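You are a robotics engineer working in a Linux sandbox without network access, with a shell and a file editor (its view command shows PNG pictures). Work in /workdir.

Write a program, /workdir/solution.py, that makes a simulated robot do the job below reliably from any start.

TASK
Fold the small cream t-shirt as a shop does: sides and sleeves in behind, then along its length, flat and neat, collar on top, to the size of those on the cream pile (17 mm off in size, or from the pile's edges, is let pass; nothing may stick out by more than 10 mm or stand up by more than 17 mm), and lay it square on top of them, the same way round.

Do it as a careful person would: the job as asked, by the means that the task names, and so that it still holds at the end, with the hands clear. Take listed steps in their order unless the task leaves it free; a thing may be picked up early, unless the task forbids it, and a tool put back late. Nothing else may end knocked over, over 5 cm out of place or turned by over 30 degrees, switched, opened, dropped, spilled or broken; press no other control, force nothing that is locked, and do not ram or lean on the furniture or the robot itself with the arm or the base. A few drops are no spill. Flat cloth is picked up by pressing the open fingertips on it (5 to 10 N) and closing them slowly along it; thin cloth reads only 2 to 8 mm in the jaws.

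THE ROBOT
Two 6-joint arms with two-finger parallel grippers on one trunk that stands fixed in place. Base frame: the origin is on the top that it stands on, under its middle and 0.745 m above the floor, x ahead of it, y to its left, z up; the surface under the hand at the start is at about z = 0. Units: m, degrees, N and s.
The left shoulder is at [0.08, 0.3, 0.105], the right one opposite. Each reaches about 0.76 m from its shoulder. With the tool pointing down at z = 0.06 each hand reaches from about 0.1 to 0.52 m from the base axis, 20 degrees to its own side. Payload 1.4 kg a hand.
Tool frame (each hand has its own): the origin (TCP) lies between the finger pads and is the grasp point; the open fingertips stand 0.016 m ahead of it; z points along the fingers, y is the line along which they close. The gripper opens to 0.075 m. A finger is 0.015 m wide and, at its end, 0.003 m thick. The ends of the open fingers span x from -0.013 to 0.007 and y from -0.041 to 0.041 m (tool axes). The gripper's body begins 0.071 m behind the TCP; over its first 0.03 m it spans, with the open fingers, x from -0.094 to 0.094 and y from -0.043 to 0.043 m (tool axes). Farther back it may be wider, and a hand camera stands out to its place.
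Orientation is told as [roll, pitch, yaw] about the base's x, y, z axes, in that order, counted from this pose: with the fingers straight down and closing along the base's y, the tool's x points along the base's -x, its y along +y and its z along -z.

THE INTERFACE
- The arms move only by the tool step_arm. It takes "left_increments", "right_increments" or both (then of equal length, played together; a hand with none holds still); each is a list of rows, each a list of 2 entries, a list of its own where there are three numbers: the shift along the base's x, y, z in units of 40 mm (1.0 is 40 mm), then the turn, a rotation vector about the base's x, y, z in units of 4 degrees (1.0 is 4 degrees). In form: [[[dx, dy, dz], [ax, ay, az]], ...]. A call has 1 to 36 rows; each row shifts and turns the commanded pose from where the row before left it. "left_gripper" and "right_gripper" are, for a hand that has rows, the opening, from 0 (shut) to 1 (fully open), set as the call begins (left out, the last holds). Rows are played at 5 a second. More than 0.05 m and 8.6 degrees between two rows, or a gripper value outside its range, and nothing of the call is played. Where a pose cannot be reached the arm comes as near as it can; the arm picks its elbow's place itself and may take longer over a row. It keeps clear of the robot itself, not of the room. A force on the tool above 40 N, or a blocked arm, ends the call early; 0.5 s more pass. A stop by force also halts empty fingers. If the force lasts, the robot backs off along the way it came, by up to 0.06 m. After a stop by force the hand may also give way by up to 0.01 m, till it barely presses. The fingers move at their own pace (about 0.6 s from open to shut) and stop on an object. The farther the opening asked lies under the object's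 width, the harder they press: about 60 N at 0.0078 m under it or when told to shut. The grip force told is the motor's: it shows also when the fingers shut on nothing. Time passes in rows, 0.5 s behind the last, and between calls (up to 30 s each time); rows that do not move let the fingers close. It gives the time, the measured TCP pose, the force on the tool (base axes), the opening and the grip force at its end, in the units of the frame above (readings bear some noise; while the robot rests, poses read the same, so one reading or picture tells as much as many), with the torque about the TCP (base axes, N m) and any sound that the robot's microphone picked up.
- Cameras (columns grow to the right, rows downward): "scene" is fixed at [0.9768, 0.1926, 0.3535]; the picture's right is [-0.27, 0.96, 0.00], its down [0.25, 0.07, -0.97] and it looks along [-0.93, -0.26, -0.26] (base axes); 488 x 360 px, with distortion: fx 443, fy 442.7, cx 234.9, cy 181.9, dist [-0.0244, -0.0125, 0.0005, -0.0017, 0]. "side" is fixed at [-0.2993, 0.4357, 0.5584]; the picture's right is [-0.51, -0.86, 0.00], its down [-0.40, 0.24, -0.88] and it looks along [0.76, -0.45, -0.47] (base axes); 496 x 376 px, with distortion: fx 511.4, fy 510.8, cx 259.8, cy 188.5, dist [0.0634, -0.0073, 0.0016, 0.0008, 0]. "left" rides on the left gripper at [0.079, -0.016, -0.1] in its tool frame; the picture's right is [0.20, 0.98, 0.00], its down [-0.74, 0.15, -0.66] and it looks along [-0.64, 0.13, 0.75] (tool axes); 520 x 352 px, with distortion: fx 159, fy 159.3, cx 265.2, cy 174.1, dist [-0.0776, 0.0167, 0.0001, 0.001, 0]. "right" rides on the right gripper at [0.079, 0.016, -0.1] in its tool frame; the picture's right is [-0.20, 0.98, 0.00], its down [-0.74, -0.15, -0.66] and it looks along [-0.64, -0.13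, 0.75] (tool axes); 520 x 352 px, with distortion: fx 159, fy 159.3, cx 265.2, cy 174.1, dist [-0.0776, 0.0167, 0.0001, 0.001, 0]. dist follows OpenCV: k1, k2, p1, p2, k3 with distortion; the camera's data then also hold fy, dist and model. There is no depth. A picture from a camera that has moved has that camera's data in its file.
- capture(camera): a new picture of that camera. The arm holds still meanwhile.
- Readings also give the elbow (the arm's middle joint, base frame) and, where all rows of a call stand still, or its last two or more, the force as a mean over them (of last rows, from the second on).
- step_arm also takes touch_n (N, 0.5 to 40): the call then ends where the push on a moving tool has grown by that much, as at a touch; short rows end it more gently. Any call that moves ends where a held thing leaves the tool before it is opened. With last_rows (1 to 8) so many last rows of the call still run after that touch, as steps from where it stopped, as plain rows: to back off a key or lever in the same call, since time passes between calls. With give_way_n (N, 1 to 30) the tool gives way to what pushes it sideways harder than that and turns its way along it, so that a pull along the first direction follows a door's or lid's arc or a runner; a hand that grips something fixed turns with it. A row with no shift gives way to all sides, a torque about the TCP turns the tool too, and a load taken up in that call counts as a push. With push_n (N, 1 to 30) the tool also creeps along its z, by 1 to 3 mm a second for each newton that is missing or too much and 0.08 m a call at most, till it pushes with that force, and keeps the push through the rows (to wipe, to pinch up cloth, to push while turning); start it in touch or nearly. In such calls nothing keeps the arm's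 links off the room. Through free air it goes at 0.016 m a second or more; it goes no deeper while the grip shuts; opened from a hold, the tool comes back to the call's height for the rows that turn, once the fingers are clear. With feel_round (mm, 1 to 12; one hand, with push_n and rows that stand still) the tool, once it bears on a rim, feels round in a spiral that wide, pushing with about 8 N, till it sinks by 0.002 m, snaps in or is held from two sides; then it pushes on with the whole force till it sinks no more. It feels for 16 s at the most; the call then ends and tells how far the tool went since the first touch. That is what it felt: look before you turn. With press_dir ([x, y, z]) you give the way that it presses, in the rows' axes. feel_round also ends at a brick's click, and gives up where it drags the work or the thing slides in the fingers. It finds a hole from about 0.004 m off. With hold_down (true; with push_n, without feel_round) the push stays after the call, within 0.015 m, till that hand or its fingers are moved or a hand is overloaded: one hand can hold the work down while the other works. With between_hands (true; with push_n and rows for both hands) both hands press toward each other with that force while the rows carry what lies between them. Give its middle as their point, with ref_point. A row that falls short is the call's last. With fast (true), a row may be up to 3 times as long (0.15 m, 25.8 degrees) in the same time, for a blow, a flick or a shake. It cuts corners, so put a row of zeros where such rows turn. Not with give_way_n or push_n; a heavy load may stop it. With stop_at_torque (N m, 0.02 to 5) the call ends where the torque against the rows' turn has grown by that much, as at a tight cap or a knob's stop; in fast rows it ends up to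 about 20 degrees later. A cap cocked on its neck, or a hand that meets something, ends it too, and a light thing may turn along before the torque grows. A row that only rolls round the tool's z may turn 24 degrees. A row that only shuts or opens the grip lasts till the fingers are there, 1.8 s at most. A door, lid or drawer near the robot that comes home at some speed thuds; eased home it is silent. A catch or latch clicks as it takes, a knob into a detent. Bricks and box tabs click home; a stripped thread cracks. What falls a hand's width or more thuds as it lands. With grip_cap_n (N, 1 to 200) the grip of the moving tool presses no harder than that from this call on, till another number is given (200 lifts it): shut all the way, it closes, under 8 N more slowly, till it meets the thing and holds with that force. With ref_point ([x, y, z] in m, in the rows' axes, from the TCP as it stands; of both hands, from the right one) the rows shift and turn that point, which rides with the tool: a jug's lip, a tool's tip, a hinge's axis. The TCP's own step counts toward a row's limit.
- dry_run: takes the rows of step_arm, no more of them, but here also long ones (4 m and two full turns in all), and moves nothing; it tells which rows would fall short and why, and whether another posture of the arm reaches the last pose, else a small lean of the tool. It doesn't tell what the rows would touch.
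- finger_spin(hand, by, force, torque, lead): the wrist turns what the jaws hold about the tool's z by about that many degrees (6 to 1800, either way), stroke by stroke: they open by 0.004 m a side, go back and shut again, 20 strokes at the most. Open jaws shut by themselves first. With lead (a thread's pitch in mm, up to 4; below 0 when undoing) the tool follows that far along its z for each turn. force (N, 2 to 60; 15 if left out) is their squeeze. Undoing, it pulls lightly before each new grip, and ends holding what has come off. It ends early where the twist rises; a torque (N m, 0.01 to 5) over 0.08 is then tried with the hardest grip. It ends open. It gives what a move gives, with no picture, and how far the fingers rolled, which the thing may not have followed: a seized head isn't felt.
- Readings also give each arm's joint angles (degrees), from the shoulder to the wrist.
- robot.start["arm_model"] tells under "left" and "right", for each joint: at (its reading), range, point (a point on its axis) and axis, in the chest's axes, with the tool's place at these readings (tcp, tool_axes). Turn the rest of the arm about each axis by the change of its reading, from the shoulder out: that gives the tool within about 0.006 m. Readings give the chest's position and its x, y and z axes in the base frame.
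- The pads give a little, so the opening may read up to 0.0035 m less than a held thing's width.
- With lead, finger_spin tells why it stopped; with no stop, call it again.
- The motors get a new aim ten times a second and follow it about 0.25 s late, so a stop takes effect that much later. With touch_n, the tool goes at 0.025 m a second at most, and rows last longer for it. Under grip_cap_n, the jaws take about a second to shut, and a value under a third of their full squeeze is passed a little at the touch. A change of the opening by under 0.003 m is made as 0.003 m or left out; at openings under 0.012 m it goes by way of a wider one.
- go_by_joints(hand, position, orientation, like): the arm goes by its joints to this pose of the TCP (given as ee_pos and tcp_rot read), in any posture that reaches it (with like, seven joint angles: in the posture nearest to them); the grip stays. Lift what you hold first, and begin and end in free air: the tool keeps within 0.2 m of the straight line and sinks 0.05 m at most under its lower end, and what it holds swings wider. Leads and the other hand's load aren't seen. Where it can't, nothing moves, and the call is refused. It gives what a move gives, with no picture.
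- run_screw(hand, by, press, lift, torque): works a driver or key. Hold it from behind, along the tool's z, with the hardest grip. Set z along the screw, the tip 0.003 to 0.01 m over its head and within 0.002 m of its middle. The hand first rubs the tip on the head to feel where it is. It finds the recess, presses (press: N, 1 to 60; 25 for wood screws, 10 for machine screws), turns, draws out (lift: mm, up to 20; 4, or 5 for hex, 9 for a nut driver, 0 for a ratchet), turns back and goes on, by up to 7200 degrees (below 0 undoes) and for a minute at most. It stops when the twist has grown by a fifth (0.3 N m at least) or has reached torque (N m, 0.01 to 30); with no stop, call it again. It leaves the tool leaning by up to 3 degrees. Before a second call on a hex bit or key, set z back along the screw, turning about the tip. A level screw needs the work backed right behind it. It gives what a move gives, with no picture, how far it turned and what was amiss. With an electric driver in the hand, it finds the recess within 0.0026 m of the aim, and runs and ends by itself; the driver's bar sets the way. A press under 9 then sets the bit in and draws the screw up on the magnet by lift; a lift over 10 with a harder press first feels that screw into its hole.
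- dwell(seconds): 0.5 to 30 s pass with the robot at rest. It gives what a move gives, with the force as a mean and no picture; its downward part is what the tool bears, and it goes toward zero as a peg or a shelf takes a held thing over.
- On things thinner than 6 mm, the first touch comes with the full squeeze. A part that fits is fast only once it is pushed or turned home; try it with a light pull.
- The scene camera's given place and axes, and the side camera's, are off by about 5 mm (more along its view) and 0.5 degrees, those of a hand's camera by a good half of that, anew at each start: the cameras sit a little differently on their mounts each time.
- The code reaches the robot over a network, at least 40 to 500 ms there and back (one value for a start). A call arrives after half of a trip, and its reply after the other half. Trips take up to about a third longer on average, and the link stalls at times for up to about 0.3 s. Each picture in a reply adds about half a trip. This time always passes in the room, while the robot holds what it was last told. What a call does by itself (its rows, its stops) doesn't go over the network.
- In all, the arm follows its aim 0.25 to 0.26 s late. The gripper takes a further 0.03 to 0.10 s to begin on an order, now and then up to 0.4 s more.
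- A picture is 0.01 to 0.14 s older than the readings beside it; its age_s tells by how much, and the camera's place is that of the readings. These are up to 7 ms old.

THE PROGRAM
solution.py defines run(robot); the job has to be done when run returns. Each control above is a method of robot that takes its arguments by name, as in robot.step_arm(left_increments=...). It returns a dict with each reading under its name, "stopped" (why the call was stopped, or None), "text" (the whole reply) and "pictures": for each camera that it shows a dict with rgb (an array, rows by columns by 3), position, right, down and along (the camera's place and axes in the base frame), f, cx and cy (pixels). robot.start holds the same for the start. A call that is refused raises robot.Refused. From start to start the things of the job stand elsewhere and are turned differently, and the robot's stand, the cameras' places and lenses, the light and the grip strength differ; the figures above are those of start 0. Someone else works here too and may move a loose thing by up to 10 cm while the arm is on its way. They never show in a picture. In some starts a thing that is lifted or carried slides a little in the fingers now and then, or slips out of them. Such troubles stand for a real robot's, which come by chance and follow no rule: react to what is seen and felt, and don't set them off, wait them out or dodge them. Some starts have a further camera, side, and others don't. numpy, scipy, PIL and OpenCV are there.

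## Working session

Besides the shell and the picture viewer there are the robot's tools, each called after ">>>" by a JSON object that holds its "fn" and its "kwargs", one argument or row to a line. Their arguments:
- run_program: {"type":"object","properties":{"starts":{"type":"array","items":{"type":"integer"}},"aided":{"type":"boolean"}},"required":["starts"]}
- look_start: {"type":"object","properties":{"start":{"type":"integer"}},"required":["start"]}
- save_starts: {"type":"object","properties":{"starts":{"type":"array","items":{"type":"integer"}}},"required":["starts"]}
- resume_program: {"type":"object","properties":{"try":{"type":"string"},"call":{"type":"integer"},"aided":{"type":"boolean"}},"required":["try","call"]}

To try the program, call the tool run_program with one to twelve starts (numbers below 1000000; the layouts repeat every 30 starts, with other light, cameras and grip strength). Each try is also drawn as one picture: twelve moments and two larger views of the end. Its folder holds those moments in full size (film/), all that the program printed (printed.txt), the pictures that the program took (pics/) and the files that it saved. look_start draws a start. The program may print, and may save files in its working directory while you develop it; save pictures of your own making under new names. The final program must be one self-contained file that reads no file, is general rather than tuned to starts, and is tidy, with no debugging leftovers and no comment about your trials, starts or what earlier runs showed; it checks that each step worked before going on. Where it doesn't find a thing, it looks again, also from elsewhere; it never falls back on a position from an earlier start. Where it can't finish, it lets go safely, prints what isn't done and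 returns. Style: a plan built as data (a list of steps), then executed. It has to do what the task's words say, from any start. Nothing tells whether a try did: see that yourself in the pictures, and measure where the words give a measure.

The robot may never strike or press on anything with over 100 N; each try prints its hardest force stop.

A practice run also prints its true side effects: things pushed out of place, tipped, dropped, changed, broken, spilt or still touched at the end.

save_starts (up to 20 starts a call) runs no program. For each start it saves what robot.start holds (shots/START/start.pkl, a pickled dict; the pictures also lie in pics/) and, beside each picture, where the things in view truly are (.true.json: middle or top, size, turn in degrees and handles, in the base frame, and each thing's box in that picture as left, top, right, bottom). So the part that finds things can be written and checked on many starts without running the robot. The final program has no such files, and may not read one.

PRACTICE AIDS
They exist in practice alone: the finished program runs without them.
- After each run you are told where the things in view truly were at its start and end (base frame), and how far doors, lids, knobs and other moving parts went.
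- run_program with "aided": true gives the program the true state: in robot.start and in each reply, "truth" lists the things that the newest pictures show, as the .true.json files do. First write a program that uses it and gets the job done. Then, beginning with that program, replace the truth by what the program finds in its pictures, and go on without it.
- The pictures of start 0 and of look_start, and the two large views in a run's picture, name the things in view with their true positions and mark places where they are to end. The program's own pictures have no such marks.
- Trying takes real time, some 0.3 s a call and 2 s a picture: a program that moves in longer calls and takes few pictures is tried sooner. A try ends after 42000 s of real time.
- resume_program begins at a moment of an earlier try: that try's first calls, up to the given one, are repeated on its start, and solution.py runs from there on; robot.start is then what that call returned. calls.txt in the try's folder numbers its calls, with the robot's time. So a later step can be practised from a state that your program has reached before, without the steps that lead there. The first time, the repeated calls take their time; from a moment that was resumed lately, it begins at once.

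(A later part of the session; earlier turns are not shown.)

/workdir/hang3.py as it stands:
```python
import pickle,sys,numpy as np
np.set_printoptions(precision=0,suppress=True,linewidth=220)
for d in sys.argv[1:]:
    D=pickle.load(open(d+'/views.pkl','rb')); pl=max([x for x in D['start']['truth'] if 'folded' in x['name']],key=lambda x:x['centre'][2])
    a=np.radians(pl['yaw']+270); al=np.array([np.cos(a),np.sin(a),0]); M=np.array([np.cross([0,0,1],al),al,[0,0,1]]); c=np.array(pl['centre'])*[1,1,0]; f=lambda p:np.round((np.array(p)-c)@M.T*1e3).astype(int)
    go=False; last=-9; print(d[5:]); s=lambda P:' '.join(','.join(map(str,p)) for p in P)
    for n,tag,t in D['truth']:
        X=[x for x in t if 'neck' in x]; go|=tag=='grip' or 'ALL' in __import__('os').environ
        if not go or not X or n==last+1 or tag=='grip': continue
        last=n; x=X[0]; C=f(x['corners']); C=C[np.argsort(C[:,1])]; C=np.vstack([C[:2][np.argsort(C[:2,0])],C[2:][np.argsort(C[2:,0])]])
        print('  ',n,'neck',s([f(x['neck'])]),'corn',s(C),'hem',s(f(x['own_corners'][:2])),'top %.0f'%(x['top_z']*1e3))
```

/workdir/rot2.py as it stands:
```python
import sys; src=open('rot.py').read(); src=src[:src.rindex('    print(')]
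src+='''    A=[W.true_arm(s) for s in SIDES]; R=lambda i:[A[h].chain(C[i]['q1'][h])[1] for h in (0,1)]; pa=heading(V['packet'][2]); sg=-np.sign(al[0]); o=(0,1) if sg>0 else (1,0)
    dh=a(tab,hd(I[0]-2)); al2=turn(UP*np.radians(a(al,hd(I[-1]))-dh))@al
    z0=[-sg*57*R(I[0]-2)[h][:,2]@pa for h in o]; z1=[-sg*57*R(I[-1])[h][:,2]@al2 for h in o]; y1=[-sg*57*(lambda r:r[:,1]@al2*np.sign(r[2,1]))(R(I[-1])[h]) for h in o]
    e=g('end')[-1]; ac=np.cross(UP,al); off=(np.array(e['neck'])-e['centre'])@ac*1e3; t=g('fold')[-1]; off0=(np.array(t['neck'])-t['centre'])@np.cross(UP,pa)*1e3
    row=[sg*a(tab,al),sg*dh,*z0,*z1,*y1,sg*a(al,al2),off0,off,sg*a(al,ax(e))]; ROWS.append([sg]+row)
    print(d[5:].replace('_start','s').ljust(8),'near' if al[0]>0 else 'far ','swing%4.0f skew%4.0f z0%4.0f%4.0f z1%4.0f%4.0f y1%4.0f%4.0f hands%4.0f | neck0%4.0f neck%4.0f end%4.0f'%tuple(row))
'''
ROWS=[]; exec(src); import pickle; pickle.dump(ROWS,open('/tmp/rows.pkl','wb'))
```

View /workdir/v/t.jpg

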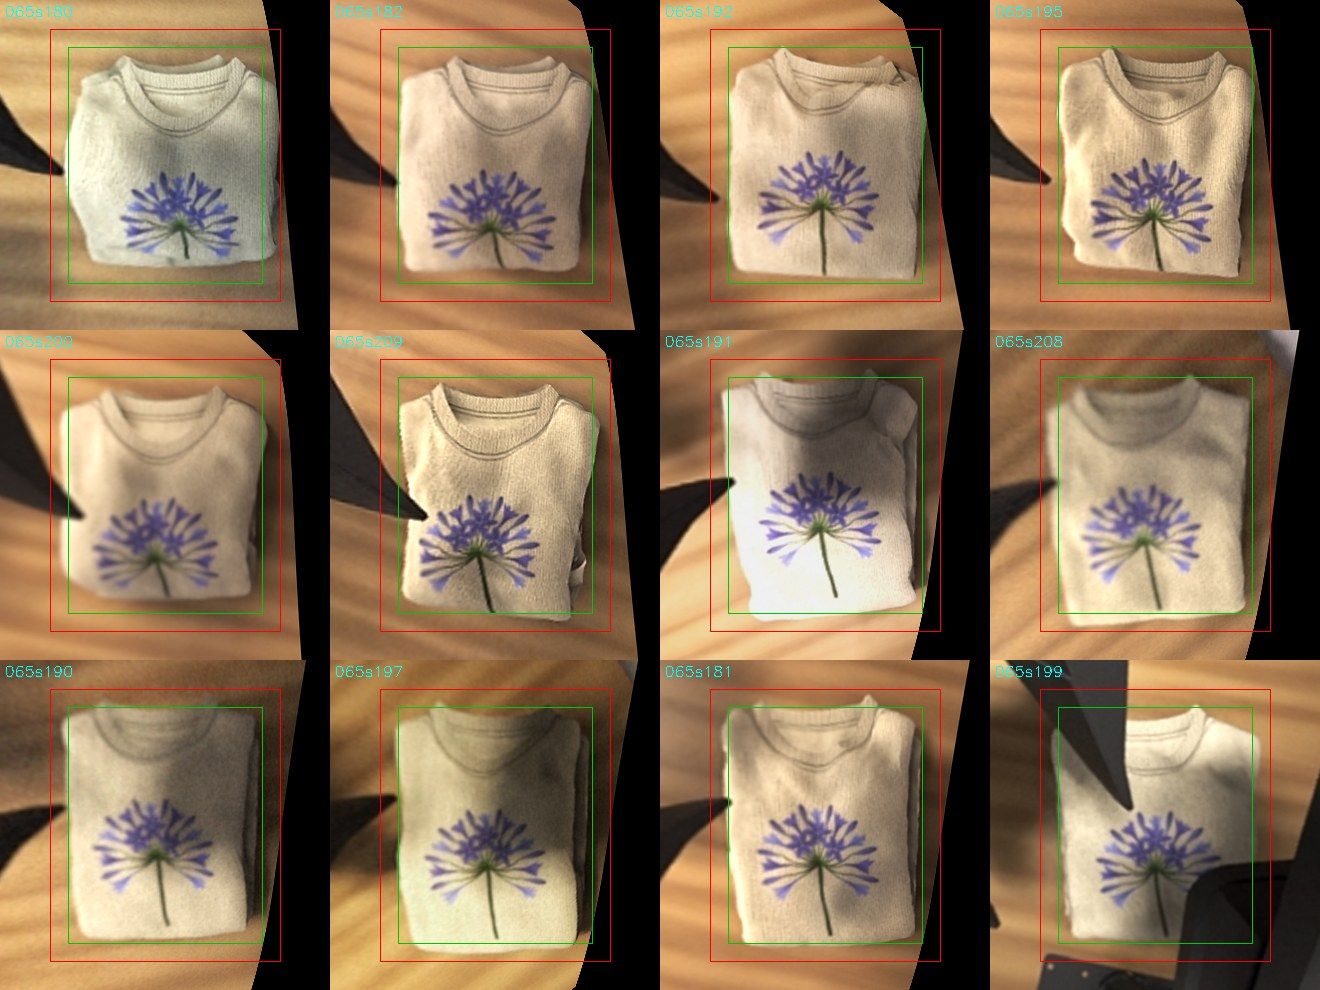

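```bash
cd /workdir && export OMP_NUM_THREADS=1 OPENBLAS_NUM_THREADS=1; for r in runs/065_* runs/061_start15[02]; do echo -n "${r:5} $(grep -o ' w[0-9]* ' $r/log.txt | tail -1) $(sed -n '/^== 10/,$p' $r/log.txt | grep -o ' w[0-9]* ' | head -1) $(stat -c %y $r/log.txt | cut -c12-16); "; done; echo; python hang4.py runs/065_* | sort -k2,2 -s; python hang3.py runs/065_start180 runs/065_start200 | grep -v '^ *1[0-9][0-9] ' | cut -c1-120 | head -30; python rot2.py runs/065_*| sort -k2,2 -s
```

```text
065_start180  w8235   w3264  23:21; 065_start181  w8827   w3811  23:31; 065_start182  w8574   w3799  23:27; 065_start190  w8201   w3308  23:20; 065_start191  w9820   w4412  23:48; 065_start192  w8516   w3363  23:26; 065_start195  w7925   w3181  23:16; 065_start197  w8918   w4011  23:32; 065_start199  w7961   w3396  23:16; 065_start200  w9219   w4097  23:38; 065_start208  w8771   w3612  23:30; 065_start209  w8583   w3857  23:27; 061_start150  w4404   w2401  18:30; 061_start152  w4424   w2298  18:31; 
065s181 far  grip101 gap9,9 |N-88,-28 F89,-49 |N-93,-11 F84,-60 y9,10 z-17,-11 |N-99,-20 F111,-4
065s190 far  grip99 gap8,8 |N-92,-16 F87,-50 |N-96,3 F79,-61 y8,11 z-14,6 |N-95,-19 F105,-2
065s191 far  grip105 gap7,8 |N-90,-30 F75,-45 |N-95,-15 F69,-57 y11,12 z-9,-9 |N-103,-21 F102,-12
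065s197 far  grip119 gap8,7 |N-103,-37 F64,-49 |N-108,-17 F60,-54 y11,11 z-11,-16 |N-116,-23 F97,-11
065s199 far  grip102 gap8,6 |N-91,-30 F74,-47 |N-93,-18 F69,-54 y7,8 z-14,-7 |N-104,-12 F86,-13
065s208 far  grip103 gap7,7 |N-77,-39 F78,-55 |N-83,-23 F73,-65 y9,11 z-12,-25 |N-95,-22 F110,1
065s180 near grip90 gap7,8 |N-66,-43 F85,-42 |N-60,-52 F84,-31 y-13,-3 z35,21 |N-72,-22 F77,1
065s182 near grip95 gap8,9 |N-69,-37 F87,-33 |N-64,-52 F84,-22 y-12,-4 z36,18 |N-85,-21 F76,-10
065s192 near grip102 gap8,9 |N-73,-52 F84,-16 |N-70,-60 F85,-4 y-12,-0 z34,19 |N-92,-23 F91,1
065s195 near grip97 gap9,8 |N-60,-46 F95,-34 |N-54,-57 F92,-31 y-12,-2 z35,20 |N-85,-23 F89,-6
065s200 near grip96 gap7,9 |N-67,-49 F78,-26 |N-58,-60 F72,-28 y-10,-6 z36,18 |N-91,-24 F70,-1
065s209 near grip94 gap7,10 |N-62,-53 F94,-32 |N-55,-65 F96,-27 y-12,-6 z36,19 |N-85,-27 F95,-16
065_start180
   73 neck 303,-44,68 corn 215,-13,95 384,-61,80 248,133,79 421,90,43 hem 299,-1,102 388,-13,100 top 149
   75 neck 74,-129,136 corn -16,-116,175 168,-125,139 -8,30,157 169,13,116 hem 64,-89,170 158,-87,164 top 226
   78 neck -12,-131,112 corn -99,-130,160 82,-123,113 -102,13,160 72,12,105 hem -23,-95,149 71,-87,142 top 223
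   80 neck -17,-123,61 corn -105,-120,109 75,-113,63 -108,19,113 66,21,68 hem -30,-87,98 64,-78,92 top 175
   82 neck -22,-79,43 corn -108,-62,77 72,-72,48 -110,65,63 66,58,76 hem -30,-30,60 62,-26,63 top 130
   84 neck -22,-79,43 corn -108,-65,75 73,-72,47 -111,65,61 65,58,74 hem -31,-32,57 61,-30,60 top 126
   86 neck -20,-86,43 corn -107,-70,72 69,-82,48 -111,65,58 72,50,83 hem -31,-39,53 60,-37,60 top 119
   88 neck -19,-89,43 corn -105,-73,68 70,-83,46 -111,65,57 65,56,74 hem -31,-41,50 61,-39,59 top 115
   90 neck -14,-93,43 corn -104,-76,68 73,-86,46 -109,64,54 76,51,84 hem -28,-44,50 62,-48,62 top 114
   92 neck -13,-93,43 corn -107,-73,38 76,-86,48 -108,71,52 69,54,73 hem -32,-43,50 62,-47,59 top 105
   94 neck -9,-89,43 corn -105,-75,36 79,-74,47 -106,76,59 76,63,74 hem -32,-41,52 65,-33,54 top 100
   96 neck -13,-87,43 corn -102,-84,37 79,-69,46 -104,84,59 68,69,66 hem -34,-39,49 63,-35,55 top 89
   98 neck -14,-92,43 corn -104,-85,36 73,-80,46 -104,84,60 76,64,64 hem -35,-41,49 63,-38,56 top 90
065_start200
   77 neck 304,-67,59 corn 209,-56,77 390,-84,79 249,95,90 408,56,77 hem 290,-34,95 332,-49,88 top 142
   79 neck 80,-131,129 corn -11,-131,162 170,-130,128 5,17,173 163,9,131 hem 69,-102,169 114,-111,147 top 225
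   82 neck 4,-118,108 corn -90,-127,138 93,-112,115 -88,9,143 80,19,137 hem -14,-94,149 36,-100,133 top 215
   84 neck 7,-107,53 corn -89,-116,78 94,-100,67 -83,24,102 79,27,87 hem -16,-85,90 36,-88,80 top 159
   86 neck 8,-92,43 corn -82,-83,49 96,-74,49 -83,70,68 75,63,65 hem -15,-37,55 36,-42,48 top 117
   88 neck 9,-92,43 corn -82,-83,48 97,-75,48 -83,71,67 75,64,65 hem -13,-40,53 35,-43,46 top 112
   90 neck 10,-93,43 corn -81,-86,46 97,-75,47 -82,71,67 74,65,65 hem -11,-43,52 35,-45,46 top 106
   92 neck 9,-94,43 corn -81,-86,46 100,-84,46 -82,71,66 84,62,63 hem -11,-44,52 35,-48,46 top 106
   94 neck 10,-95,43 corn -88,-79,44 101,-84,45 -83,73,62 84,62,63 hem -12,-43,52 35,-48,46 top 106
   96 neck 11,-95,43 corn -80,-85,45 101,-82,45 -86,75,58 85,82,57 hem -12,-36,52 39,-39,45 top 106
   98 neck 2,-91,43 corn -96,-76,40 99,-77,49 -84,92,49 86,82,58 hem -20,-29,47 34,-36,45 top 87
065s181  far  swing  -5 skew   7 z0   2   2 z1   2   4 y1  -4  -1 hands  -0 | neck0   5 neck   9 end  -2
065s190  far  swing  20 skew  -3 z0  -0 -18 z1   1 -10 y1  -0  -1 hands  -3 | neck0  -1 neck   6 end  -2
065s191  far  swing  24 skew   0 z0  -1  -3 z1  -3  11 y1  -4  -0 hands   1 | neck0  -4 neck   7 end  -6
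065s197  far  swing  38 skew   3 z0   1   4 z1   0   5 y1  -3  -2 hands  -2 | neck0  -7 neck  -1 end  -1
065s199  far  swing -12 skew  -2 z0  -5  -3 z1  -6  -2 y1  -4   1 hands   0 | neck0  13 neck  11 end   1
065s208  far  swing  30 skew   3 z0   3  14 z1   3  18 y1  -1  -2 hands  -1 | neck0   5 neck  15 end  -3
065s180  near swing  16 skew  12 z0  10  32 z1  12  32 y1   0  -4 hands   3 | neck0  -3 neck   2 end  -2
065s182  near swing  25 skew   6 z0   9  32 z1   9  35 y1  -3  -2 hands   3 | neck0  -7 neck -12 end  -1
065s192  near swing -10 skew   7 z0   8  31 z1   9  32 y1  -2  -2 hands   2 | neck0   4 neck  -2 end  -2
065s195  near swing   9 skew   7 z0   9  33 z1  10  33 y1  -2  -2 hands   2 | neck0  -6 neck  -2 end   0
065s200  near swing  14 skew   7 z0   9  32 z1   7  35 y1  -5   1 hands   4 | neck0   4 neck   2 end  -0
065s209  near swing  21 skew   8 z0  10  32 z1   9  35 y1  -3  -2 hands   2 | neck0  10 neck   4 end  -2
```

```bash
cd /workdir && for r in 065_start180 065_start190 065_start191 061_start152 061_start157 063_start157; do echo -n "$r "; awk '/^==/{printf " |%s: t%s w%s",$2,t,w} /^t[0-9]+ w/{t=substr($1,2);w=substr($2,2)}END{print " end",t,w}' runs/$r/log.txt; done; sed -n '/^== 11/,/^== 12/p' runs/065_start190/log.txt | grep '^t' | cut -c1-34 | sed -n 1,32p | tr '\n' ';'
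```

```text
065_start180  |0: t w |1: t12 w18 |2: t46 w589 |3: t50 w592 |4: t85 w1372 |5: t89 w1376 |6: t130 w2417 |7: t133 w2419 |8: t173 w3252 |9: t179 w3256 |10: t179 w3256 |11: t240 w5716 |12: t314 w8231 end 318 8235
065_start190  |0: t w |1: t12 w13 |2: t46 w696 |3: t52 w702 |4: t89 w1678 |5: t93 w1682 |6: t129 w2527 |7: t133 w2530 |8: t168 w3296 |9: t171 w3299 |10: t171 w3299 |11: t236 w5819 |12: t314 w8197 end 318 8201
065_start191  |0: t w |1: t15 w19 |2: t55 w878 |3: t61 w883 |4: t107 w1893 |5: t111 w1897 |6: t152 w2596 |7: t156 w2600 |8: t212 w3755 |9: t215 w3758 |10: t266 w4400 |11: t352 w7943 |12: t446 w9815 end 451 9820
061_start152  |0: t w |1: t12 w11 |2: t52 w402 |3: t56 w404 |4: t96 w817 |5: t101 w821 |6: t144 w1456 |7: t147 w1458 |8: t194 w2289 |9: t196 w2291 |10: t196 w2291 |11: t274 w3781 |12: t318 w4421 end 322 4424
061_start157  |0: t w |1: t13 w14 |2: t48 w401 |3: t54 w405 |4: t93 w814 |5: t97 w817 |6: t141 w1457 |7: t145 w1460 |8: t198 w2235 |9: t208 w2241 |10: t208 w2241 |11: t286 w4322 |12: t331 w4716 end 335 4718
063_start157  |11: t w |12: t447 w3641 end 452 3645
t241 w5827 n17 open=0.045 tips [39;t242 w5847 n5 tips [382.7 307.4  6;t244 w5929 n5 push=7.0 tips [385.8;t245 w5986 n2 push=7.0 open=0.055 ;t246 w6045 n2 push=7.0 open=0.065 ;t247 w6103 n2 push=7.0 open=0.075 ;t248 w6172 n3 tips [376.6 307.9  5;t249 w6228 n3 tips [379.7 305.5  9;t251 w6234 n1 open=0.045 tips [375;t253 w6263 n7 tips [374.  397.1  6;t254 w6353 n5 push=7.0 tips [376. ;t255 w6419 n2 push=7.0 open=0.055 ;t256 w6481 n2 push=7.0 open=0.065 ;t257 w6549 n2 push=7.0 open=0.075 ;t259 w6627 n3 tips [372.  397.8  5;t260 w6680 n3 tips [364.7 396.5  9;t261 w6682 n1 open=0.045 tips [362;t265 w6685 n15 open=0.048 tips [38;t266 w6702 n4 tips [387.4 400.9  6;t268 w6774 n5 push=7.0 tips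 [387.1;t269 w6841 n3 tips [386.4 400.9  5;t271 w6889 n3 tips [388.6 400.2 10;t273 w6904 n7 tips [396.8 310.3  6;t274 w6974 n5 push=7.0 tips [397.1;t276 w7029 n3 tips [396.1 310.1  5;t277 w7077 n3 tips [403.1 309.6 10;t279 w7094 n5 tips [361.1 302.8  6;t280 w7179 n5 push=7.0 tips [361.5;t282 w7245 n3 tips [359.7 302.6  5;t283 w7290 n3 tips [364.7 304.9 10;t285 w7306 n7 tips [348.3 392.1  6;t287 w7391 n5 push=7.0 tips [349.9;
```

```bash
cd /workdir && cat src/p3.py && cat src/vary.py && cat build.sh
```

```text
# -------------------------------------------------------------------- motion

class Rig:
    """Moves the arms along joint paths, always onward from where they are read to be."""

    TRAIL = np.radians([0.3, 0.8, 0.95, 0.75, 0.6, 0.55])
    ROW_TIME, MOST_ROWS = 0.2, 36
    ROW_UNITS, LONGEST_ROW = np.array([0.04, np.radians(4)]), np.array([0.048, np.radians(8.3)])

    def __init__(self, robot):
        self.robot = robot
        self.arms = [Arm(robot.start, side) for side in SIDES]
        self.trailing = np.zeros((2, 6))
        self.read(robot.start)
        self.mounts, self.lens_shifts = {}, {side: [] for side in SIDES}
        for side, (tcp, tool) in zip(SIDES, self.poses):
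            picture = robot.start["pictures"].get(side) or robot.capture(camera=side)["pictures"][side]
            axes = np.column_stack([picture[name] for name in ("right", "down", "along")])
            self.mounts[side] = tool.T @ (picture["position"] - tcp), tool.T @ axes

    def read(self, reply):
        self.reply = reply
        self.poses = [(np.array(reply[side + "_ee_pos"]),
                       Rotation.from_euler("xyz", reply[side + "_tcp_rot"], degrees=True).as_matrix() @ TOOL_DOWN)
                      for side in SIDES]
        self.q = np.array([arm.angles_for(*pose, np.radians(reply[side + "_joint angles"])[Arm.JOINTS])
                           for side, arm, pose in zip(SIDES, self.arms, self.poses)])
        self.gaps = np.array([reply[side + "_finger_gap"] for side in SIDES])

    def play(self, rows, opening=None, **options):
        """Play {side: rows of (shift in m, turn in rad)}; opening is the gap in m. False if it was cut short."""
        steps = np.array(list(rows.values()), float)
        parts = (np.linalg.norm(steps, axis=-1) / self.LONGEST_ROW).max((0, 2)).astype(int) + 1
        steps = np.repeat(steps / parts[:, None, None], parts, 1) / self.ROW_UNITS[:, None]
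        for first in range(0, steps.shape[1], self.MOST_ROWS):
            call = dict(options)
            for side, own in zip(rows, steps):
                call[side + "_increments"] = own[first:first + self.MOST_ROWS].tolist()
                if opening is not None:
                    call[side + "_gripper"] = min(1.0, opening / FULL_GAP)
            self.read(self.robot.step_arm(**call))
            if self.reply["stopped"] or "out of reach" in self.reply["text"]:
                return False
        return True

    def hold(self, count, sides=SIDES, **options):
        return self.play({side: np.zeros((count, 2, 3)) for side in sides}, **options)

    def shift(self, shifts, **options):
        self.play({side: [[share * shift, np.zeros(3)] for share in (0.7, 0.3, 0.0)]
                   for side, shift in zip(SIDES, shifts)}, **options)

    def rise(self, height, sides=SIDES):
        """Straight up, which also takes back the depth that a push has left in the command."""
        before = self.q
        self.play({side: [[height / 3 * UP, np.zeros(3)]] * 3 for side in sides})
        self.trailing = np.where(np.abs(self.q - before) > 0.002, np.sign(self.q - before), self.trailing)

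    def follow(self, path, speed=0.2, settle=0, **options):
        """Go through the postures of path, easing in and out and leading each joint by its friction."""
        path = np.concatenate([[self.q], path])
        tcps = np.stack([arm.chain(path[:, k])[0] for k, arm in enumerate(self.arms)], 1)
        times = np.maximum(np.linalg.norm(np.diff(tcps, axis=0), axis=-1).max(1) / speed,
                           np.abs(np.diff(path, axis=0)).max((1, 2)) / 0.6)
        times = np.r_[0, np.cumsum(times + 1e-3)]
        pace = np.convolve(np.ones(int(np.ceil(times[-1] / self.ROW_TIME))), [1, 1])
        moments = np.r_[0, np.cumsum(pace) / pace.sum() * times[-1], [times[-1]] * settle]
        postures = np.apply_along_axis(lambda angles: np.interp(moments, times, angles), 0, path)
        commands = [postures[0] + self.TRAIL * self.trailing]
        for posture, change in zip(postures[1:], np.diff(postures, axis=0)):
            self.trailing = np.clip(self.trailing + change / 0.002, -1, 1)
            commands.append(posture + self.TRAIL * self.trailing)
        rows = {}
        for k, (side, arm) in enumerate(zip(SIDES, self.arms)):
            tcp, tool = arm.chain(np.array(commands)[:, k])[:2]
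            rows[side] = np.stack([np.diff(tcp, axis=0), turn_between(tool[:-1], tool[1:])], 1)
        return self.play(rows, **options)

    def miss(self, posture):
        """How far the hands are from where that posture would have them."""
        return max(np.linalg.norm(arm.chain(q)[0] - pose[0]) for arm, q, pose in zip(self.arms, posture, self.poses))

    def view(self, side):
        k = SIDES.index(side)
        picture = self.robot.capture(camera=side)["pictures"][side]
        offset, axes = self.mounts[side]
        tool = np.column_stack([picture[name] for name in ("right", "down", "along")]) @ axes.T
        tool = Rotation.from_matrix(tool).as_matrix()
        tcp = picture["position"] - tool @ offset
        view = View(picture, side, self.arms[k].angles_for(tcp, tool, self.q[k]), tcp, tool, self.gaps[k])
        shift = view.lens_shift() if view.gap > 0.02 else None
        if shift is not None:
            self.lens_shifts[side].append(shift)
        if self.lens_shifts[side]:
            view.read_place += tool @ np.median(self.lens_shifts[side], 0)
        other = self.arms[1 - k]
        view.obstacles = np.column_stack([other.balls(other.chain(self.q[1 - k])), Arm.RADII])
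        return view


# --------------------------------------------------------------------- folds

# A place to hold, the line of the fold through it, the way out over the folded edge, and the fingers' point there.
Spot = namedtuple("Spot", "place ridge outward point", defaults=[FINGERTIP])
# A stretch of a fold's way that is gone in one call: so many waypoints, how fast, and how nearly it must end.
Leg = namedtuple("Leg", "count speed tolerance", defaults=[np.inf])
# A stage in carrying the folded shirt: its place, the collar's tilt up, and how the hands lean.
Stage = namedtuple("Stage", "along height slack tilt lean", defaults=[0, 42])
# A slide of the pressing fingertips: how hard they press, how they shift, and the gap that they go to.
Stroke = namedtuple("Stroke", "force shift gap", defaults=[None])


class Fold:
    """What the two-handed moves have in common."""

    # The fingers' gap before they take hold, the least gap with all layers in it, and the gap to which they let go.
    OPENING, THINNEST, RELEASE = 0.045, 0.0018, 0.028
    # The fingers' way off the cloth: back along themselves, outward and up.
    RETREAT = ((0.03, 0.008, 0.004), (0.04, 0.008, 0.04))
    # How far the pressing fingers slide inward before they close.
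    slide = 0.0

    def way_out(self, fingers):
        return -fingers


class Pinch(Fold):
    """A fold that begins by pinching the cloth up from above."""

    TWIST, UPRIGHT = 0.3, 0.6

    def whole_way(self, height=0.0):
        """The waypoints, from the open fingers at that height over the spots."""
        spots = self.spots()
        down = {side: grip_goal(spot.place + height * UP, *spot[1:], slack=0.0007, level=0.015, square=0.12,
                                upright=self.UPRIGHT) for side, spot in spots.items()}
        return [down] + self.waypoints(spots)


class SideFold(Pinch):
    """Folds one side of the shirt in behind, one hand near the collar and one near the hem."""

    ALONG, LIFTS = (0.04, 0.405), (0.175, 0.12)
    # For the first fold and the second. The strip narrows toward the hem, which spreads again as it is turned under.
    ACROSS = ((0.089, 0.081), (0.09, 0.081))
    LEAN, SLIDE, BOW, COLLAR_AT, MOST_SHIFT = 30, 0.0195, 0.14, 0.64, 0.1
    LEGS = (Leg(2, 0.12, 0.02), Leg(1, 0.1), Leg(2, 0.1, 0.007))

    def __init__(self, shirt, side, hands, edge=None):
        """hands are those for the collar and the hem; edge is a line (y at x = 0.4, slope) to draw the fold to."""
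        self.shirt, self.side, self.hands, self.edge = shirt, side, hands, edge
        self.slide, self.bow = (self.SLIDE, self.BOW) if shirt.folded else (0.0, 0.0)

    def spots(self):
        shirt = self.shirt
        places = shirt.warp(np.column_stack([self.side * np.array(self.ACROSS[len(shirt.folded)]), self.ALONG]), 0.003)
        return {hand: Spot(place, shirt.along, self.side * shirt.across) for hand, place in zip(self.hands, places)}

    def ends(self, spots):
        """Where the pinched places come to lie, leaving room for the folds to come."""
        if self.edge is None:
            shift = np.clip(self.COLLAR_AT - self.shirt.values[0], 0, self.MOST_SHIFT) * (self.shirt.along[0] < 0)
            return {hand: spot._replace(place=spot.place - shift * spot.ridge) for hand, spot in spots.items()}
        places = np.array([spots[hand].place for hand in self.hands])
        middle, (_, ridge, outward, _) = places.mean(0), spots[self.hands[0]]
        y, slope = self.edge
        distance = max(0.0, (y + slope * (middle[0] - 0.4) - middle[1]) / outward[1])
        swing = turn(UP * np.clip(np.arctan(slope) - np.arctan(ridge[1] / ridge[0]), -2 * distance, 2 * distance))
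        return {hand: Spot(middle + distance * outward + swing @ (place - middle), swing @ ridge, swing @ outward,
                           spots[hand].point)
                for hand, place in zip(self.hands, places)}

    def waypoints(self, spots):
        """Up and inward till the side hangs, then down and outward over it."""
        def raised(up, inward, **options):
            shifts = [lift * (up * UP - inward * spots[hand].outward) for hand, lift in zip(self.hands, self.LIFTS)]
            return {hand: grip_goal(spots[hand].place + shift, *spots[hand][1:], **options)
                    for hand, shift in zip(self.hands, shifts)}

        ends = self.ends(spots)
        return [raised(0.5, 0.5 - 2 * self.bow, slack=0.006),
                raised(1.0, 1.0 - self.bow / 2, slack=0.004),
                raised(0.55, 0.55 - self.bow / 2, slack=0.004),
                raised(0.12, 0.12, slack=0.003, lean=self.LEAN / 2),
                {hand: grip_goal(spot.place + 0.012 * UP, *spot[1:], self.LEAN) for hand, spot in ends.items()}]


class CrossFold(Pinch):
    """A fold across the strip, the two hands side by side."""

    THINNEST, TWIST, UPRIGHT = 0.0038, 0.05, 0.25
    INSET, STRETCH, APART = 0.027, 0.003, 0.012
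    # How far from the neck the hands pinch, and their way: distance toward the hem, height, lean and slack.
    LINE, WAY, STEERED_LEGS = 0.0, (), ()

    def __init__(self, shirt):
        self.shirt, self.swing = shirt, 0.0

    def spots(self):
        shirt = self.shirt
        collar, middle, hem = (shirt.midway(along) + 0.008 * UP for along in (0.02, self.LINE, Shirt.LENGTH - 0.02))
        way = unit(hem - collar)
        half = (shirt.edge(1, self.LINE) + shirt.edge(-1, self.LINE)) / 2 - self.INSET
        ridge = np.cross(UP, way) * np.sign(way[0])
        return {side: Spot(middle + sign * half * ridge, ridge, way) for side, sign in zip(SIDES, (1, -1))}

    def waypoints(self, spots):
        left, right = spots["left"], spots["right"]
        start, half = (left.place + right.place) / 2 * [1, 1, 0], np.linalg.norm(left.place - right.place) / 2
        aside = (half + self.STRETCH) * turn(self.swing * UP) @ left.ridge
        return [{side: grip_goal(start + way * left.outward + height * UP + sign * aside, *spots[side][1:], lean, slack)
                 for side, sign in zip(SIDES, (1, -1))} for way, height, lean, slack in self.WAY]

    def shift(self, spots):
        """How far the fold draws the collar along."""
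        return (self.WAY[-1][0] + 0.015) * spots["left"].outward


class HemTuck(CrossFold):
    """Turns the hem in behind, lifting so little that the collar half stays flat on the table."""

    LINE, OPENING = 0.34, 0.052
    WAY = ((-0.035, 0.05, 10, 0.005), (-0.07, 0.098, 30, 0.003), (-0.057, 0.07, 30, 0.003),
           (-0.022, 0.06, 30, 0.003), (0.015, 0.045, 30, 0.003), (0.044, 0.022, 30, 0.002))
    LEGS = (Leg(1, 0.08), Leg(1, 0.08), Leg(1, 0.08), Leg(3, 0.08, 0.007))


class HalfFold(CrossFold):
    """Draws the middle of the strip on over the tucked hem, so low that the sleeves stay in at the shoulders."""

    LINE, OPENING = 0.223, 0.047
    WAY = ((0.02, 0.058, 0, 0.005), (0.07, 0.105, 0, 0.004), (0.118, 0.116, 0, 0.004),
           (0.165, 0.1, 0, 0.004), (0.205, 0.06, 10, 0.003), (0.233, 0.02, 25, 0.002))
    LEGS = (Leg(1, 0.08), Leg(2, 0.08, 0.006))
    STEERED_LEGS = (Leg(1, 0.08, 0.005), Leg(1, 0.08, 0.004), Leg(1, 0.08, 0.004))
    # How much of the collar end stays on the table, and how far the hands may swing to steer it.
    TRAIN, MOST_SWING = 0.065, np.radians(10)


class Transfer(Fold):
    """Carries the folded shirt by its sides, a finger slid under each, and lays it on the pile."""

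    OPENING, CLOSING, RELEASE, TWIST = 0.06, (0.036, 0.018, 0.0), 0.038, 0.5
    RETREAT = ((0.03, 0.014, -0.004), (0.045, 0.024, 0.035))
    # Where the hands hold, from the packet's middle, how deep, and how they lean to get under it.
    LINE, BITE, SCOOP_LEAN = -0.002, 0.033, 58
    # The farther ahead the packet lies, the more the near and the far hand slant ahead, to spare a full stretch.
    AHEAD, SLANTS = (0.25, 0.48), ((0.0, 0.17), (0.07, 0.57))
    # The fingertip that slants more goes past the other by this much for each unit of slant.
    SKEW = 0.025
    # The hand that lets go last draws the packet its way by this much, and turns the collar its way by this angle.
    DRAG, DRAG_TURN = 0.005, np.radians(2.5)
    # Each hand gives in by this much, for a taut cloth would pull the packet aside as one hand lets go.
    EASE = 0.004
    LIFT = (Stage(0.0, 0.055, 0.006), Stage(0.0, 0.13, 0.01))
    # The way down on to the pile. The end that is nearer to the robot lands first and is drawn out straight by going
    # ahead; going back then does the same for the other end.
    FOLD_FIRST = (Stage(0.04, 0.125, 0.012, 15), Stage(0.04, 0.098, 0.006, 15), Stage(0.02, 0.074, 0.004, 15),
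                  Stage(-0.028, 0.052, 0.003, 10), Stage(-0.028, 0.03, 0.002, 0, 48), Stage(0.003, 0.023, 0.0015, 0, 55))
    COLLAR_FIRST = (Stage(-0.05, 0.125, 0.012, -12), Stage(-0.05, 0.095, 0.006, -12), Stage(-0.04, 0.07, 0.004, -12),
                    Stage(0.008, 0.048, 0.003, -12), Stage(0.014, 0.03, 0.002, -4, 48), Stage(0.004, 0.023, 0.0015, 0, 55))
    LEGS_THERE = (Leg(2, 0.1), Leg(1, 0.1))
    LEGS_DOWN = (Leg(1, 0.1, 0.008), Leg(2, 0.08), Leg(2, 0.06, 0.006), Leg(1, 0.05, 0.008))

    def __init__(self, packet, pile):
        self.packet, self.pile = packet, pile
        self.slants = {side: (0.0, np.interp(packet.values[0], self.AHEAD, slants) * np.sign(packet.along[0]))
                       for side, slants in zip(pile.near_and_far, self.SLANTS)}

    @staticmethod
< truncated lines 274-586 >
... line to which the first fold is drawn, so that both hands reach the second.
    EDGE, SLOPE = 0.05, -0.15
    # Where the air is pressed out, from the pile's middle: the corners of the fold last.
    PATS = ((-0.046, -0.012), (0.046, -0.012), (0.046, 0.024), (-0.046, 0.024), (-0.046, 0.058), (0.046, 0.058),
            (0.043, 0.09), (-0.043, 0.09))
    # Where the ridge that carrying leaves is spread out.
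    SPREADS = ((0.045, 0.0), (-0.045, 0.0))
    LET_PASS = 0.017

    def __init__(self, robot):
        self.hands = Hands(robot)
        self.world, self.planner = self.hands.world, self.hands.planner
        self.shirt, self.packet, self.pile = self.world.things
        self.work = self.shirt
        self.room = 0.0
        self.clearances = itertools.count(0.11, 0.02)
        self.flaws = []

    def keep_clear_of_pile(self):
        """The pile is an obstacle, and on its side the room goes on only as far as the table was seen to."""
        reach = max(self.room, Planner.ROOM, np.abs(self.pile.outline()[:, 1]).max() + 0.04)
        self.planner.pile = self.pile
        self.planner.bounds = [-Planner.ROOM, reach] if self.pile.values[1] > 0 else [-reach, Planner.ROOM]

    def expect(self, thing, values, spread):
        """Tell the estimate anew what the first of the thing's values should be."""
        self.world.forget(self.world.slots[thing][:len(values)], values, spread)

    def survey(self):
        hands, work, pile = self.hands, self.work, self.pile
        for ahead, height, pairs in self.VANTAGES:
            views = []
            for pair in pairs:
                views += hands.look_from({side: look_goal(np.array([ahead, y, 0.0]), height, TOOL_X)
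                                          for side, y in zip(SIDES, pair)})
            self.expect(work, search(work, views), Shirt.SPREAD[:3])
            hands.fit(views, [work])
            self.expect(pile, search(pile, views, avoid=work.lay(work.PRINT, 0.0)), Pile.SPREAD[:3])
            self.keep_clear_of_pile()
            near, far = self.pile.near_and_far
            views = dict(zip(SIDES, hands.look_from({near: look_goal(pile.lay([0, 0], 0.0), 0.27, pile.across),
                                                     far: look_goal(work.lay(work.PRINT, 0.0), 0.22, work.across)})))
            if hands.fit(views.values(), [work, pile]).all():
                if not work.found:
                    self.shirt.print_image = self.shirt.print_in(views[far])
                work.found = pile.found = True
                self.room = room_beyond(pile, views[near])
                self.keep_clear_of_pile()
                return
        raise Failed("the shirt or the pile was not found as it should lie")

    def look_over_work(self):
        """Look at the shirt from both sides, and see that it lies as it should. Returns the views."""
        work = self.work
        left = 0.1 * work.across * np.sign(work.across[1])
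        views = self.hands.look_from({side: look_goal(work.middle, 0.29, work.along, sign * left)
                                      for side, sign in zip(SIDES, (1, -1))})
        if not self.hands.fit(views, [work])[0]:
            raise Setback("the shirt does not lie as it should")
        return views

    def fold_side(self, next_to_pile):
        hands, shirt, toward = self.hands, self.shirt, np.sign(self.pile.values[1])
        side = int(np.sign(shirt.across[1]) * toward) if next_to_pile else -shirt.folded[0]
        edge = (toward * min(self.EDGE, np.abs(self.pile.outline()[:, 1]).min() - 0.07), toward * self.SLOPE)
        folds = [SideFold(shirt, side, order, edge if next_to_pile else None) for order in (SIDES, SIDES[::-1])]
        plans = [(*self.planner.best(fold.whole_way(), fold.TWIST), fold) for fold in folds]
        postures, _, fold = min(plans, key=lambda plan: plan[1])
        pressed, held, postures = hands.pinch(fold, postures)
        hands.carry(fold, held, postures, fold.LEGS)
        ends = fold.ends(held)
        hands.let_go(fold, ends)
        self.expect_side_fold(fold, pressed, ends)

    def expect_side_fold(self, fold, pressed, ends):
        """The edge should run through the places that were pressed, and these should lie where they were let go."""
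        shirt = self.shirt
        flat = shirt.own(np.array([pressed[hand].place for hand in fold.hands]))
        places = [ends[hand].place + (fold.OPENING / 2 - 0.003) * ends[hand].outward for hand in fold.hands]
        way, own_way = places[1] - places[0], flat[1] - flat[0]
        angle = np.arctan2(way[1], way[0]) - np.arctan2(own_way[0], own_way[1])
        origin = places[0] - shirt.lay(flat[0], 0.0, (0.0, 0.0, angle))
        shirt.folded.append(fold.side)
        values = np.r_[origin[:2], angle, 0, 0, 0, 0.003 * len(shirt.folded), shirt.values[7:]]
        line = np.polyfit(flat[:, 1], fold.side * flat[:, 0], 1)
        values[Shirt.EDGE[fold.side]] = *np.polyval(line, [0, Shirt.LENGTH]), 0.0
        self.expect(shirt, values, [0.015, 0.015, 0.04, 0.006, 0.015, 0.04, 0.003, *[0.008, 0.008, 0.005] * 2, 0.003])
        shirt.retrace()

    def fold_across(self, fold):
        """Make a fold across the strip. Returns how far it drew the collar along."""
        hands, self.planner.apart = self.hands, fold.APART
        pressed, held, postures = hands.pinch(fold, self.planner.best(fold.whole_way(), fold.TWIST)[0])
        lead = (pressed["left"].place + pressed["right"].place) / 2 - self.shirt.midway(0.02)
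        postures = hands.carry(fold, held, postures, fold.LEGS)
        for leg in fold.STEERED_LEGS:
            self.steer(fold, held, lead)
            postures = hands.carry(fold, held, postures, [leg])
        hands.let_go(fold, held)
        self.planner.apart = 0.0
        return fold.shift(held)

    def steer(self, fold, held, lead):
        """Look how the collar trails behind the hands, and swing these so that it comes in line with lead."""
        shirt, extent, points = self.shirt, self.shirt.extent, [spot.point for spot in held.values()]
        middle = self.hands.tips(points).mean(0)
        neck = middle - np.sqrt((fold.LINE - 0.015) ** 2 - middle[2] ** 2) * unit(lead)
        self.expect(shirt, np.r_[neck[:2], shirt.values[2]], [0.02, 0.02, 0.08])
        shirt.retrace(fold.TRAIN)
        if self.hands.look(shirt):
            left, right = self.hands.tips(points)
            stray = swing_between(lead, (left + right) / 2 - shirt.midway(0.02))
            swing = swing_between(held["left"].ridge, left - right) - stray
            fold.swing = np.clip(swing, -fold.MOST_SWING, fold.MOST_SWING)
        shirt.retrace(extent)

    def tuck_hem(self):
        shirt = self.shirt
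        shift = self.fold_across(HemTuck(shirt))
        self.expect(shirt, np.r_[shirt.values[:2] + shift[:2], shirt.values[2:]],
                    [0.015, 0.015, 0.04, 0.005, 0.015, 0.02, 0.004, *[0.004, 0.004, 0.003] * 2, 0.004])
        shirt.retrace(HemTuck.LINE - 0.03)

    def check_hem(self):
        """Where the hem would lie if it had not gone under, the table's warmer colour must show."""
        shirt, views = self.shirt, self.look_over_work()
        patch = np.array(list(itertools.product(np.linspace(-0.04, 0.04, 5), np.linspace(-0.01, 0.01, 3))))
        steps = np.array([view.from_above(view.warmth, shirt.warp(patch + [0, Shirt.LENGTH - 0.04], 0.0))
                          - view.from_above(view.warmth, shirt.warp(patch + [0, shirt.extent - 0.04], 0.02))
                          for view in views])
        if (steps < 0.1).sum() > (steps > 0.1).sum():
            raise Setback("the hem did not go under", steps_back=1)

    def fold_in_half(self):
        shirt = self.shirt
        middle, way = shirt.midway(-Packet.PATTERN[0, 1]), shirt.midway(HalfFold.LINE) - shirt.midway(0.02)
        middle += self.fold_across(HalfFold(shirt))
        self.expect(self.packet, np.r_[middle[:2], np.arctan2(way[1], way[0]), np.zeros(8)], Packet.SPREAD)
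        self.work = self.packet
        self.work.found = True

    def check_size(self):
        self.look_over_work()
        size = np.ptp(self.packet.shape(), axis=0)
        if np.abs(size - Pile.SIZE).max() > self.LET_PASS:
            self.flaws.append("the shirt came out %.0f by %.0f mm, not the size of the others" % tuple(1000 * size))

    def draw(self, spot, shift):
        """Slide the packet over the table under the far hand's fingertips, and look where it has got to."""
        moved = self.hands.bear_on(self.pile.near_and_far[1], [spot], 0.07, [Stroke(Hands.GLIDE, shift)])
        self.expect(self.packet, self.packet.values[:3] + moved, [0.01, 0.015, 0.08])
        self.look_over_work()

    def draw_ahead(self):
        """Where the pile is a long reach the far hand has to slant ahead, which it cannot do close to its foot."""
        packet, pile = self.packet, self.pile
        wrist, foot = pile.lay([-0.21 * pile.outer_side, 0.0], 0.0), self.world.arms[pile.near_and_far[1]].points[0]
        lack = np.interp(np.linalg.norm((wrist - foot)[:2]), (0.53, 0.63), (0.2, 0.33)) - packet.values[0]
        if lack > 0.025:
            self.draw(Spot(packet.lay([0, 0], 0.0), packet.along, packet.across), -(lack + 0.02) * packet.along)

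    def make_room(self):
        """Draw the packet aside till a hand has room between it and the pile; more room each time it is asked."""
        packet, clearance = self.packet, next(self.clearances)
        self.draw_ahead()
        for _ in range(4):
            side = -np.sign(packet.across[1] * self.pile.values[1])
            edge = packet.lay([(-side * packet.half_width(along), along) for along in (-0.07, 0.0, 0.07)], 0.0)
            lack = clearance - self.pile.distance(edge).min()
            if lack <= 0:
                return
            # Close to the robot it is drawn ahead as well, away from the far arm's foot.
            shift = (lack + 0.024) * (side * packet.across + [packet.values[0] < 0.3, 0, 0])
            self.draw(Spot(packet.lay([side * 0.052, -0.012], 0.0), packet.across, packet.along), shift)
        raise Failed("the folded shirt could not be drawn clear of the pile")

    def lay_on_pile(self):
        hands, pile, fold = self.hands, self.pile, Transfer(self.packet, self.pile)
        postures = self.planner.best(fold.whole_way(), fold.TWIST, spins=[0])[0]
        # A look from the very postures in which the shirt will be laid down shows where the hands truly are there.
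        for posture in postures[-5:-3]:
            hands.travel(posture, opening=FULL_GAP)
            if not hands.look(pile):
                raise Setback("the pile is not where it was")
        held, postures = hands.scoop(fold, postures)
        postures = hands.carry(fold, held, postures, fold.LEGS_THERE)
        if not self.pile_in_place():
            hands.put_back(fold, held)
            raise Setback("the pile is not where it was")
        hands.carry(fold, held, postures, fold.LEGS_DOWN)
        near, far = self.pile.near_and_far
        beyond = pile.outer_side * pile.across
        hands.let_go_in_turn(fold, {far: held[far]._replace(outward=-beyond), near: held[near]._replace(outward=beyond)})
        self.expect(self.packet, np.r_[pile.values[:3], pile.top, self.packet.values[4:]], Packet.SPREAD)

    def pile_in_place(self):
        """Look past the shirt that hangs between the hands. False if the pile's outline is plainly not there."""
        view = self.hands.rig.view(self.pile.near_and_far[0])
        middle = self.hands.tips().mean(0) - 0.03 * UP
        balls = [np.r_[middle + along * self.pile.along, 0.09] for along in (-0.05, 0.05)]
        view.obstacles = np.vstack([view.obstacles, balls])
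        return not self.world.observe(view, [self.pile], learn=False)[0] < 0.3

    def smooth_out(self):
        """The fingertips part as they press, so that the pile is not drawn along. The thin collar end gives the most."""
        pile = self.pile
        spots = [Spot(place, pile.across, pile.along) for place in pile.lay(self.SPREADS, pile.top)]
        strokes = [Stroke(Hands.PRESSES[0], 0.003 * pile.along, gap) for gap in (0.055, 0.065, FULL_GAP)]
        self.hands.bear_on(pile.near_and_far[0], spots, 0.045, strokes)

    def press_flat(self):
        self.smooth_out()
        spots = [Spot(place, self.pile.along, self.pile.across) for place in self.pile.lay(self.PATS, self.pile.top)]
        self.hands.bear_on(self.pile.near_and_far[0], spots, 0.048)

    def check_place(self):
        """Outlines of one colour are easily taken for each other, so the print must be in its place as well."""
        views, pile = self.look_over_work(), self.pile
        edges = pile.own(self.packet.outline())
        stray = pile.own(self.packet.print_place(views)) - Packet.INK
        off = np.abs([edges.max(0) - pile.SIZE / 2, edges.min(0) + pile.SIZE / 2, stray]).max()
        if off > self.LET_PASS:
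            self.flaws.append("the shirt lies %.0f mm off the pile's edges" % (1000 * off))


Step = namedtuple("Step", "name action arguments", defaults=[{}])

PLAN = [
    Step("find the shirt and the pile", Job.survey),
    Step("fold the side next to the pile in behind", Job.fold_side, {"next_to_pile": True}),
    Step("check the first side", Job.look_over_work),
    Step("fold the other side in behind", Job.fold_side, {"next_to_pile": False}),
    Step("check the second side", Job.look_over_work),
    Step("turn the hem in behind", Job.tuck_hem),
    Step("check the hem", Job.check_hem),
    Step("fold the shirt in half along its length", Job.fold_in_half),
    Step("check its size", Job.check_size),
    Step("make room beside it", Job.make_room),
    Step("lay it on the pile", Job.lay_on_pile),
    Step("press it flat", Job.press_flat),
    Step("check how it lies", Job.check_place),
]
MOST_SETBACKS = 4


def run(robot):
    job, index, setbacks, lost = Job(robot), 0, 0, False
    while index < len(PLAN):
        try:
            if lost:
                job.survey()
            PLAN[index].action(job, **PLAN[index].arguments)
            index, lost = index + 1, False
        except (Failed, robot.Refused) as trouble:
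            if not isinstance(trouble, Setback) or setbacks == MOST_SETBACKS:
                job.hands.give_up()
                print("Stopped: %s. Not done: %s." % (trouble, "; ".join(step.name for step in PLAN[index:])))
                return
            index, setbacks, lost = index - trouble.steps_back, setbacks + 1, True
    print("Not done as asked: %s." % "; ".join(job.flaws) if job.flaws else "The shirt lies folded on the pile.")
_B={'Transfer.COLLAR_FIRST':Transfer.COLLAR_FIRST[:3]+(Stage(-0.002,0.048,0.003,-12),Stage(0.005,0.03,0.002,-4,48),Stage(0.002,0.023,0.0015,0,55))}
VARY = {195:_B,200:_B,209:_B}
#!/bin/bash
cd /workdir/src
if [ "$1" = final ]; then cat p1.py p2.py p3.py > ../solution.py; else cat p1.py p2.py p3.py dev.py vary.py > ../solution.py; fi
python -c "import ast;ast.parse(open('/workdir/solution.py').read())"
```

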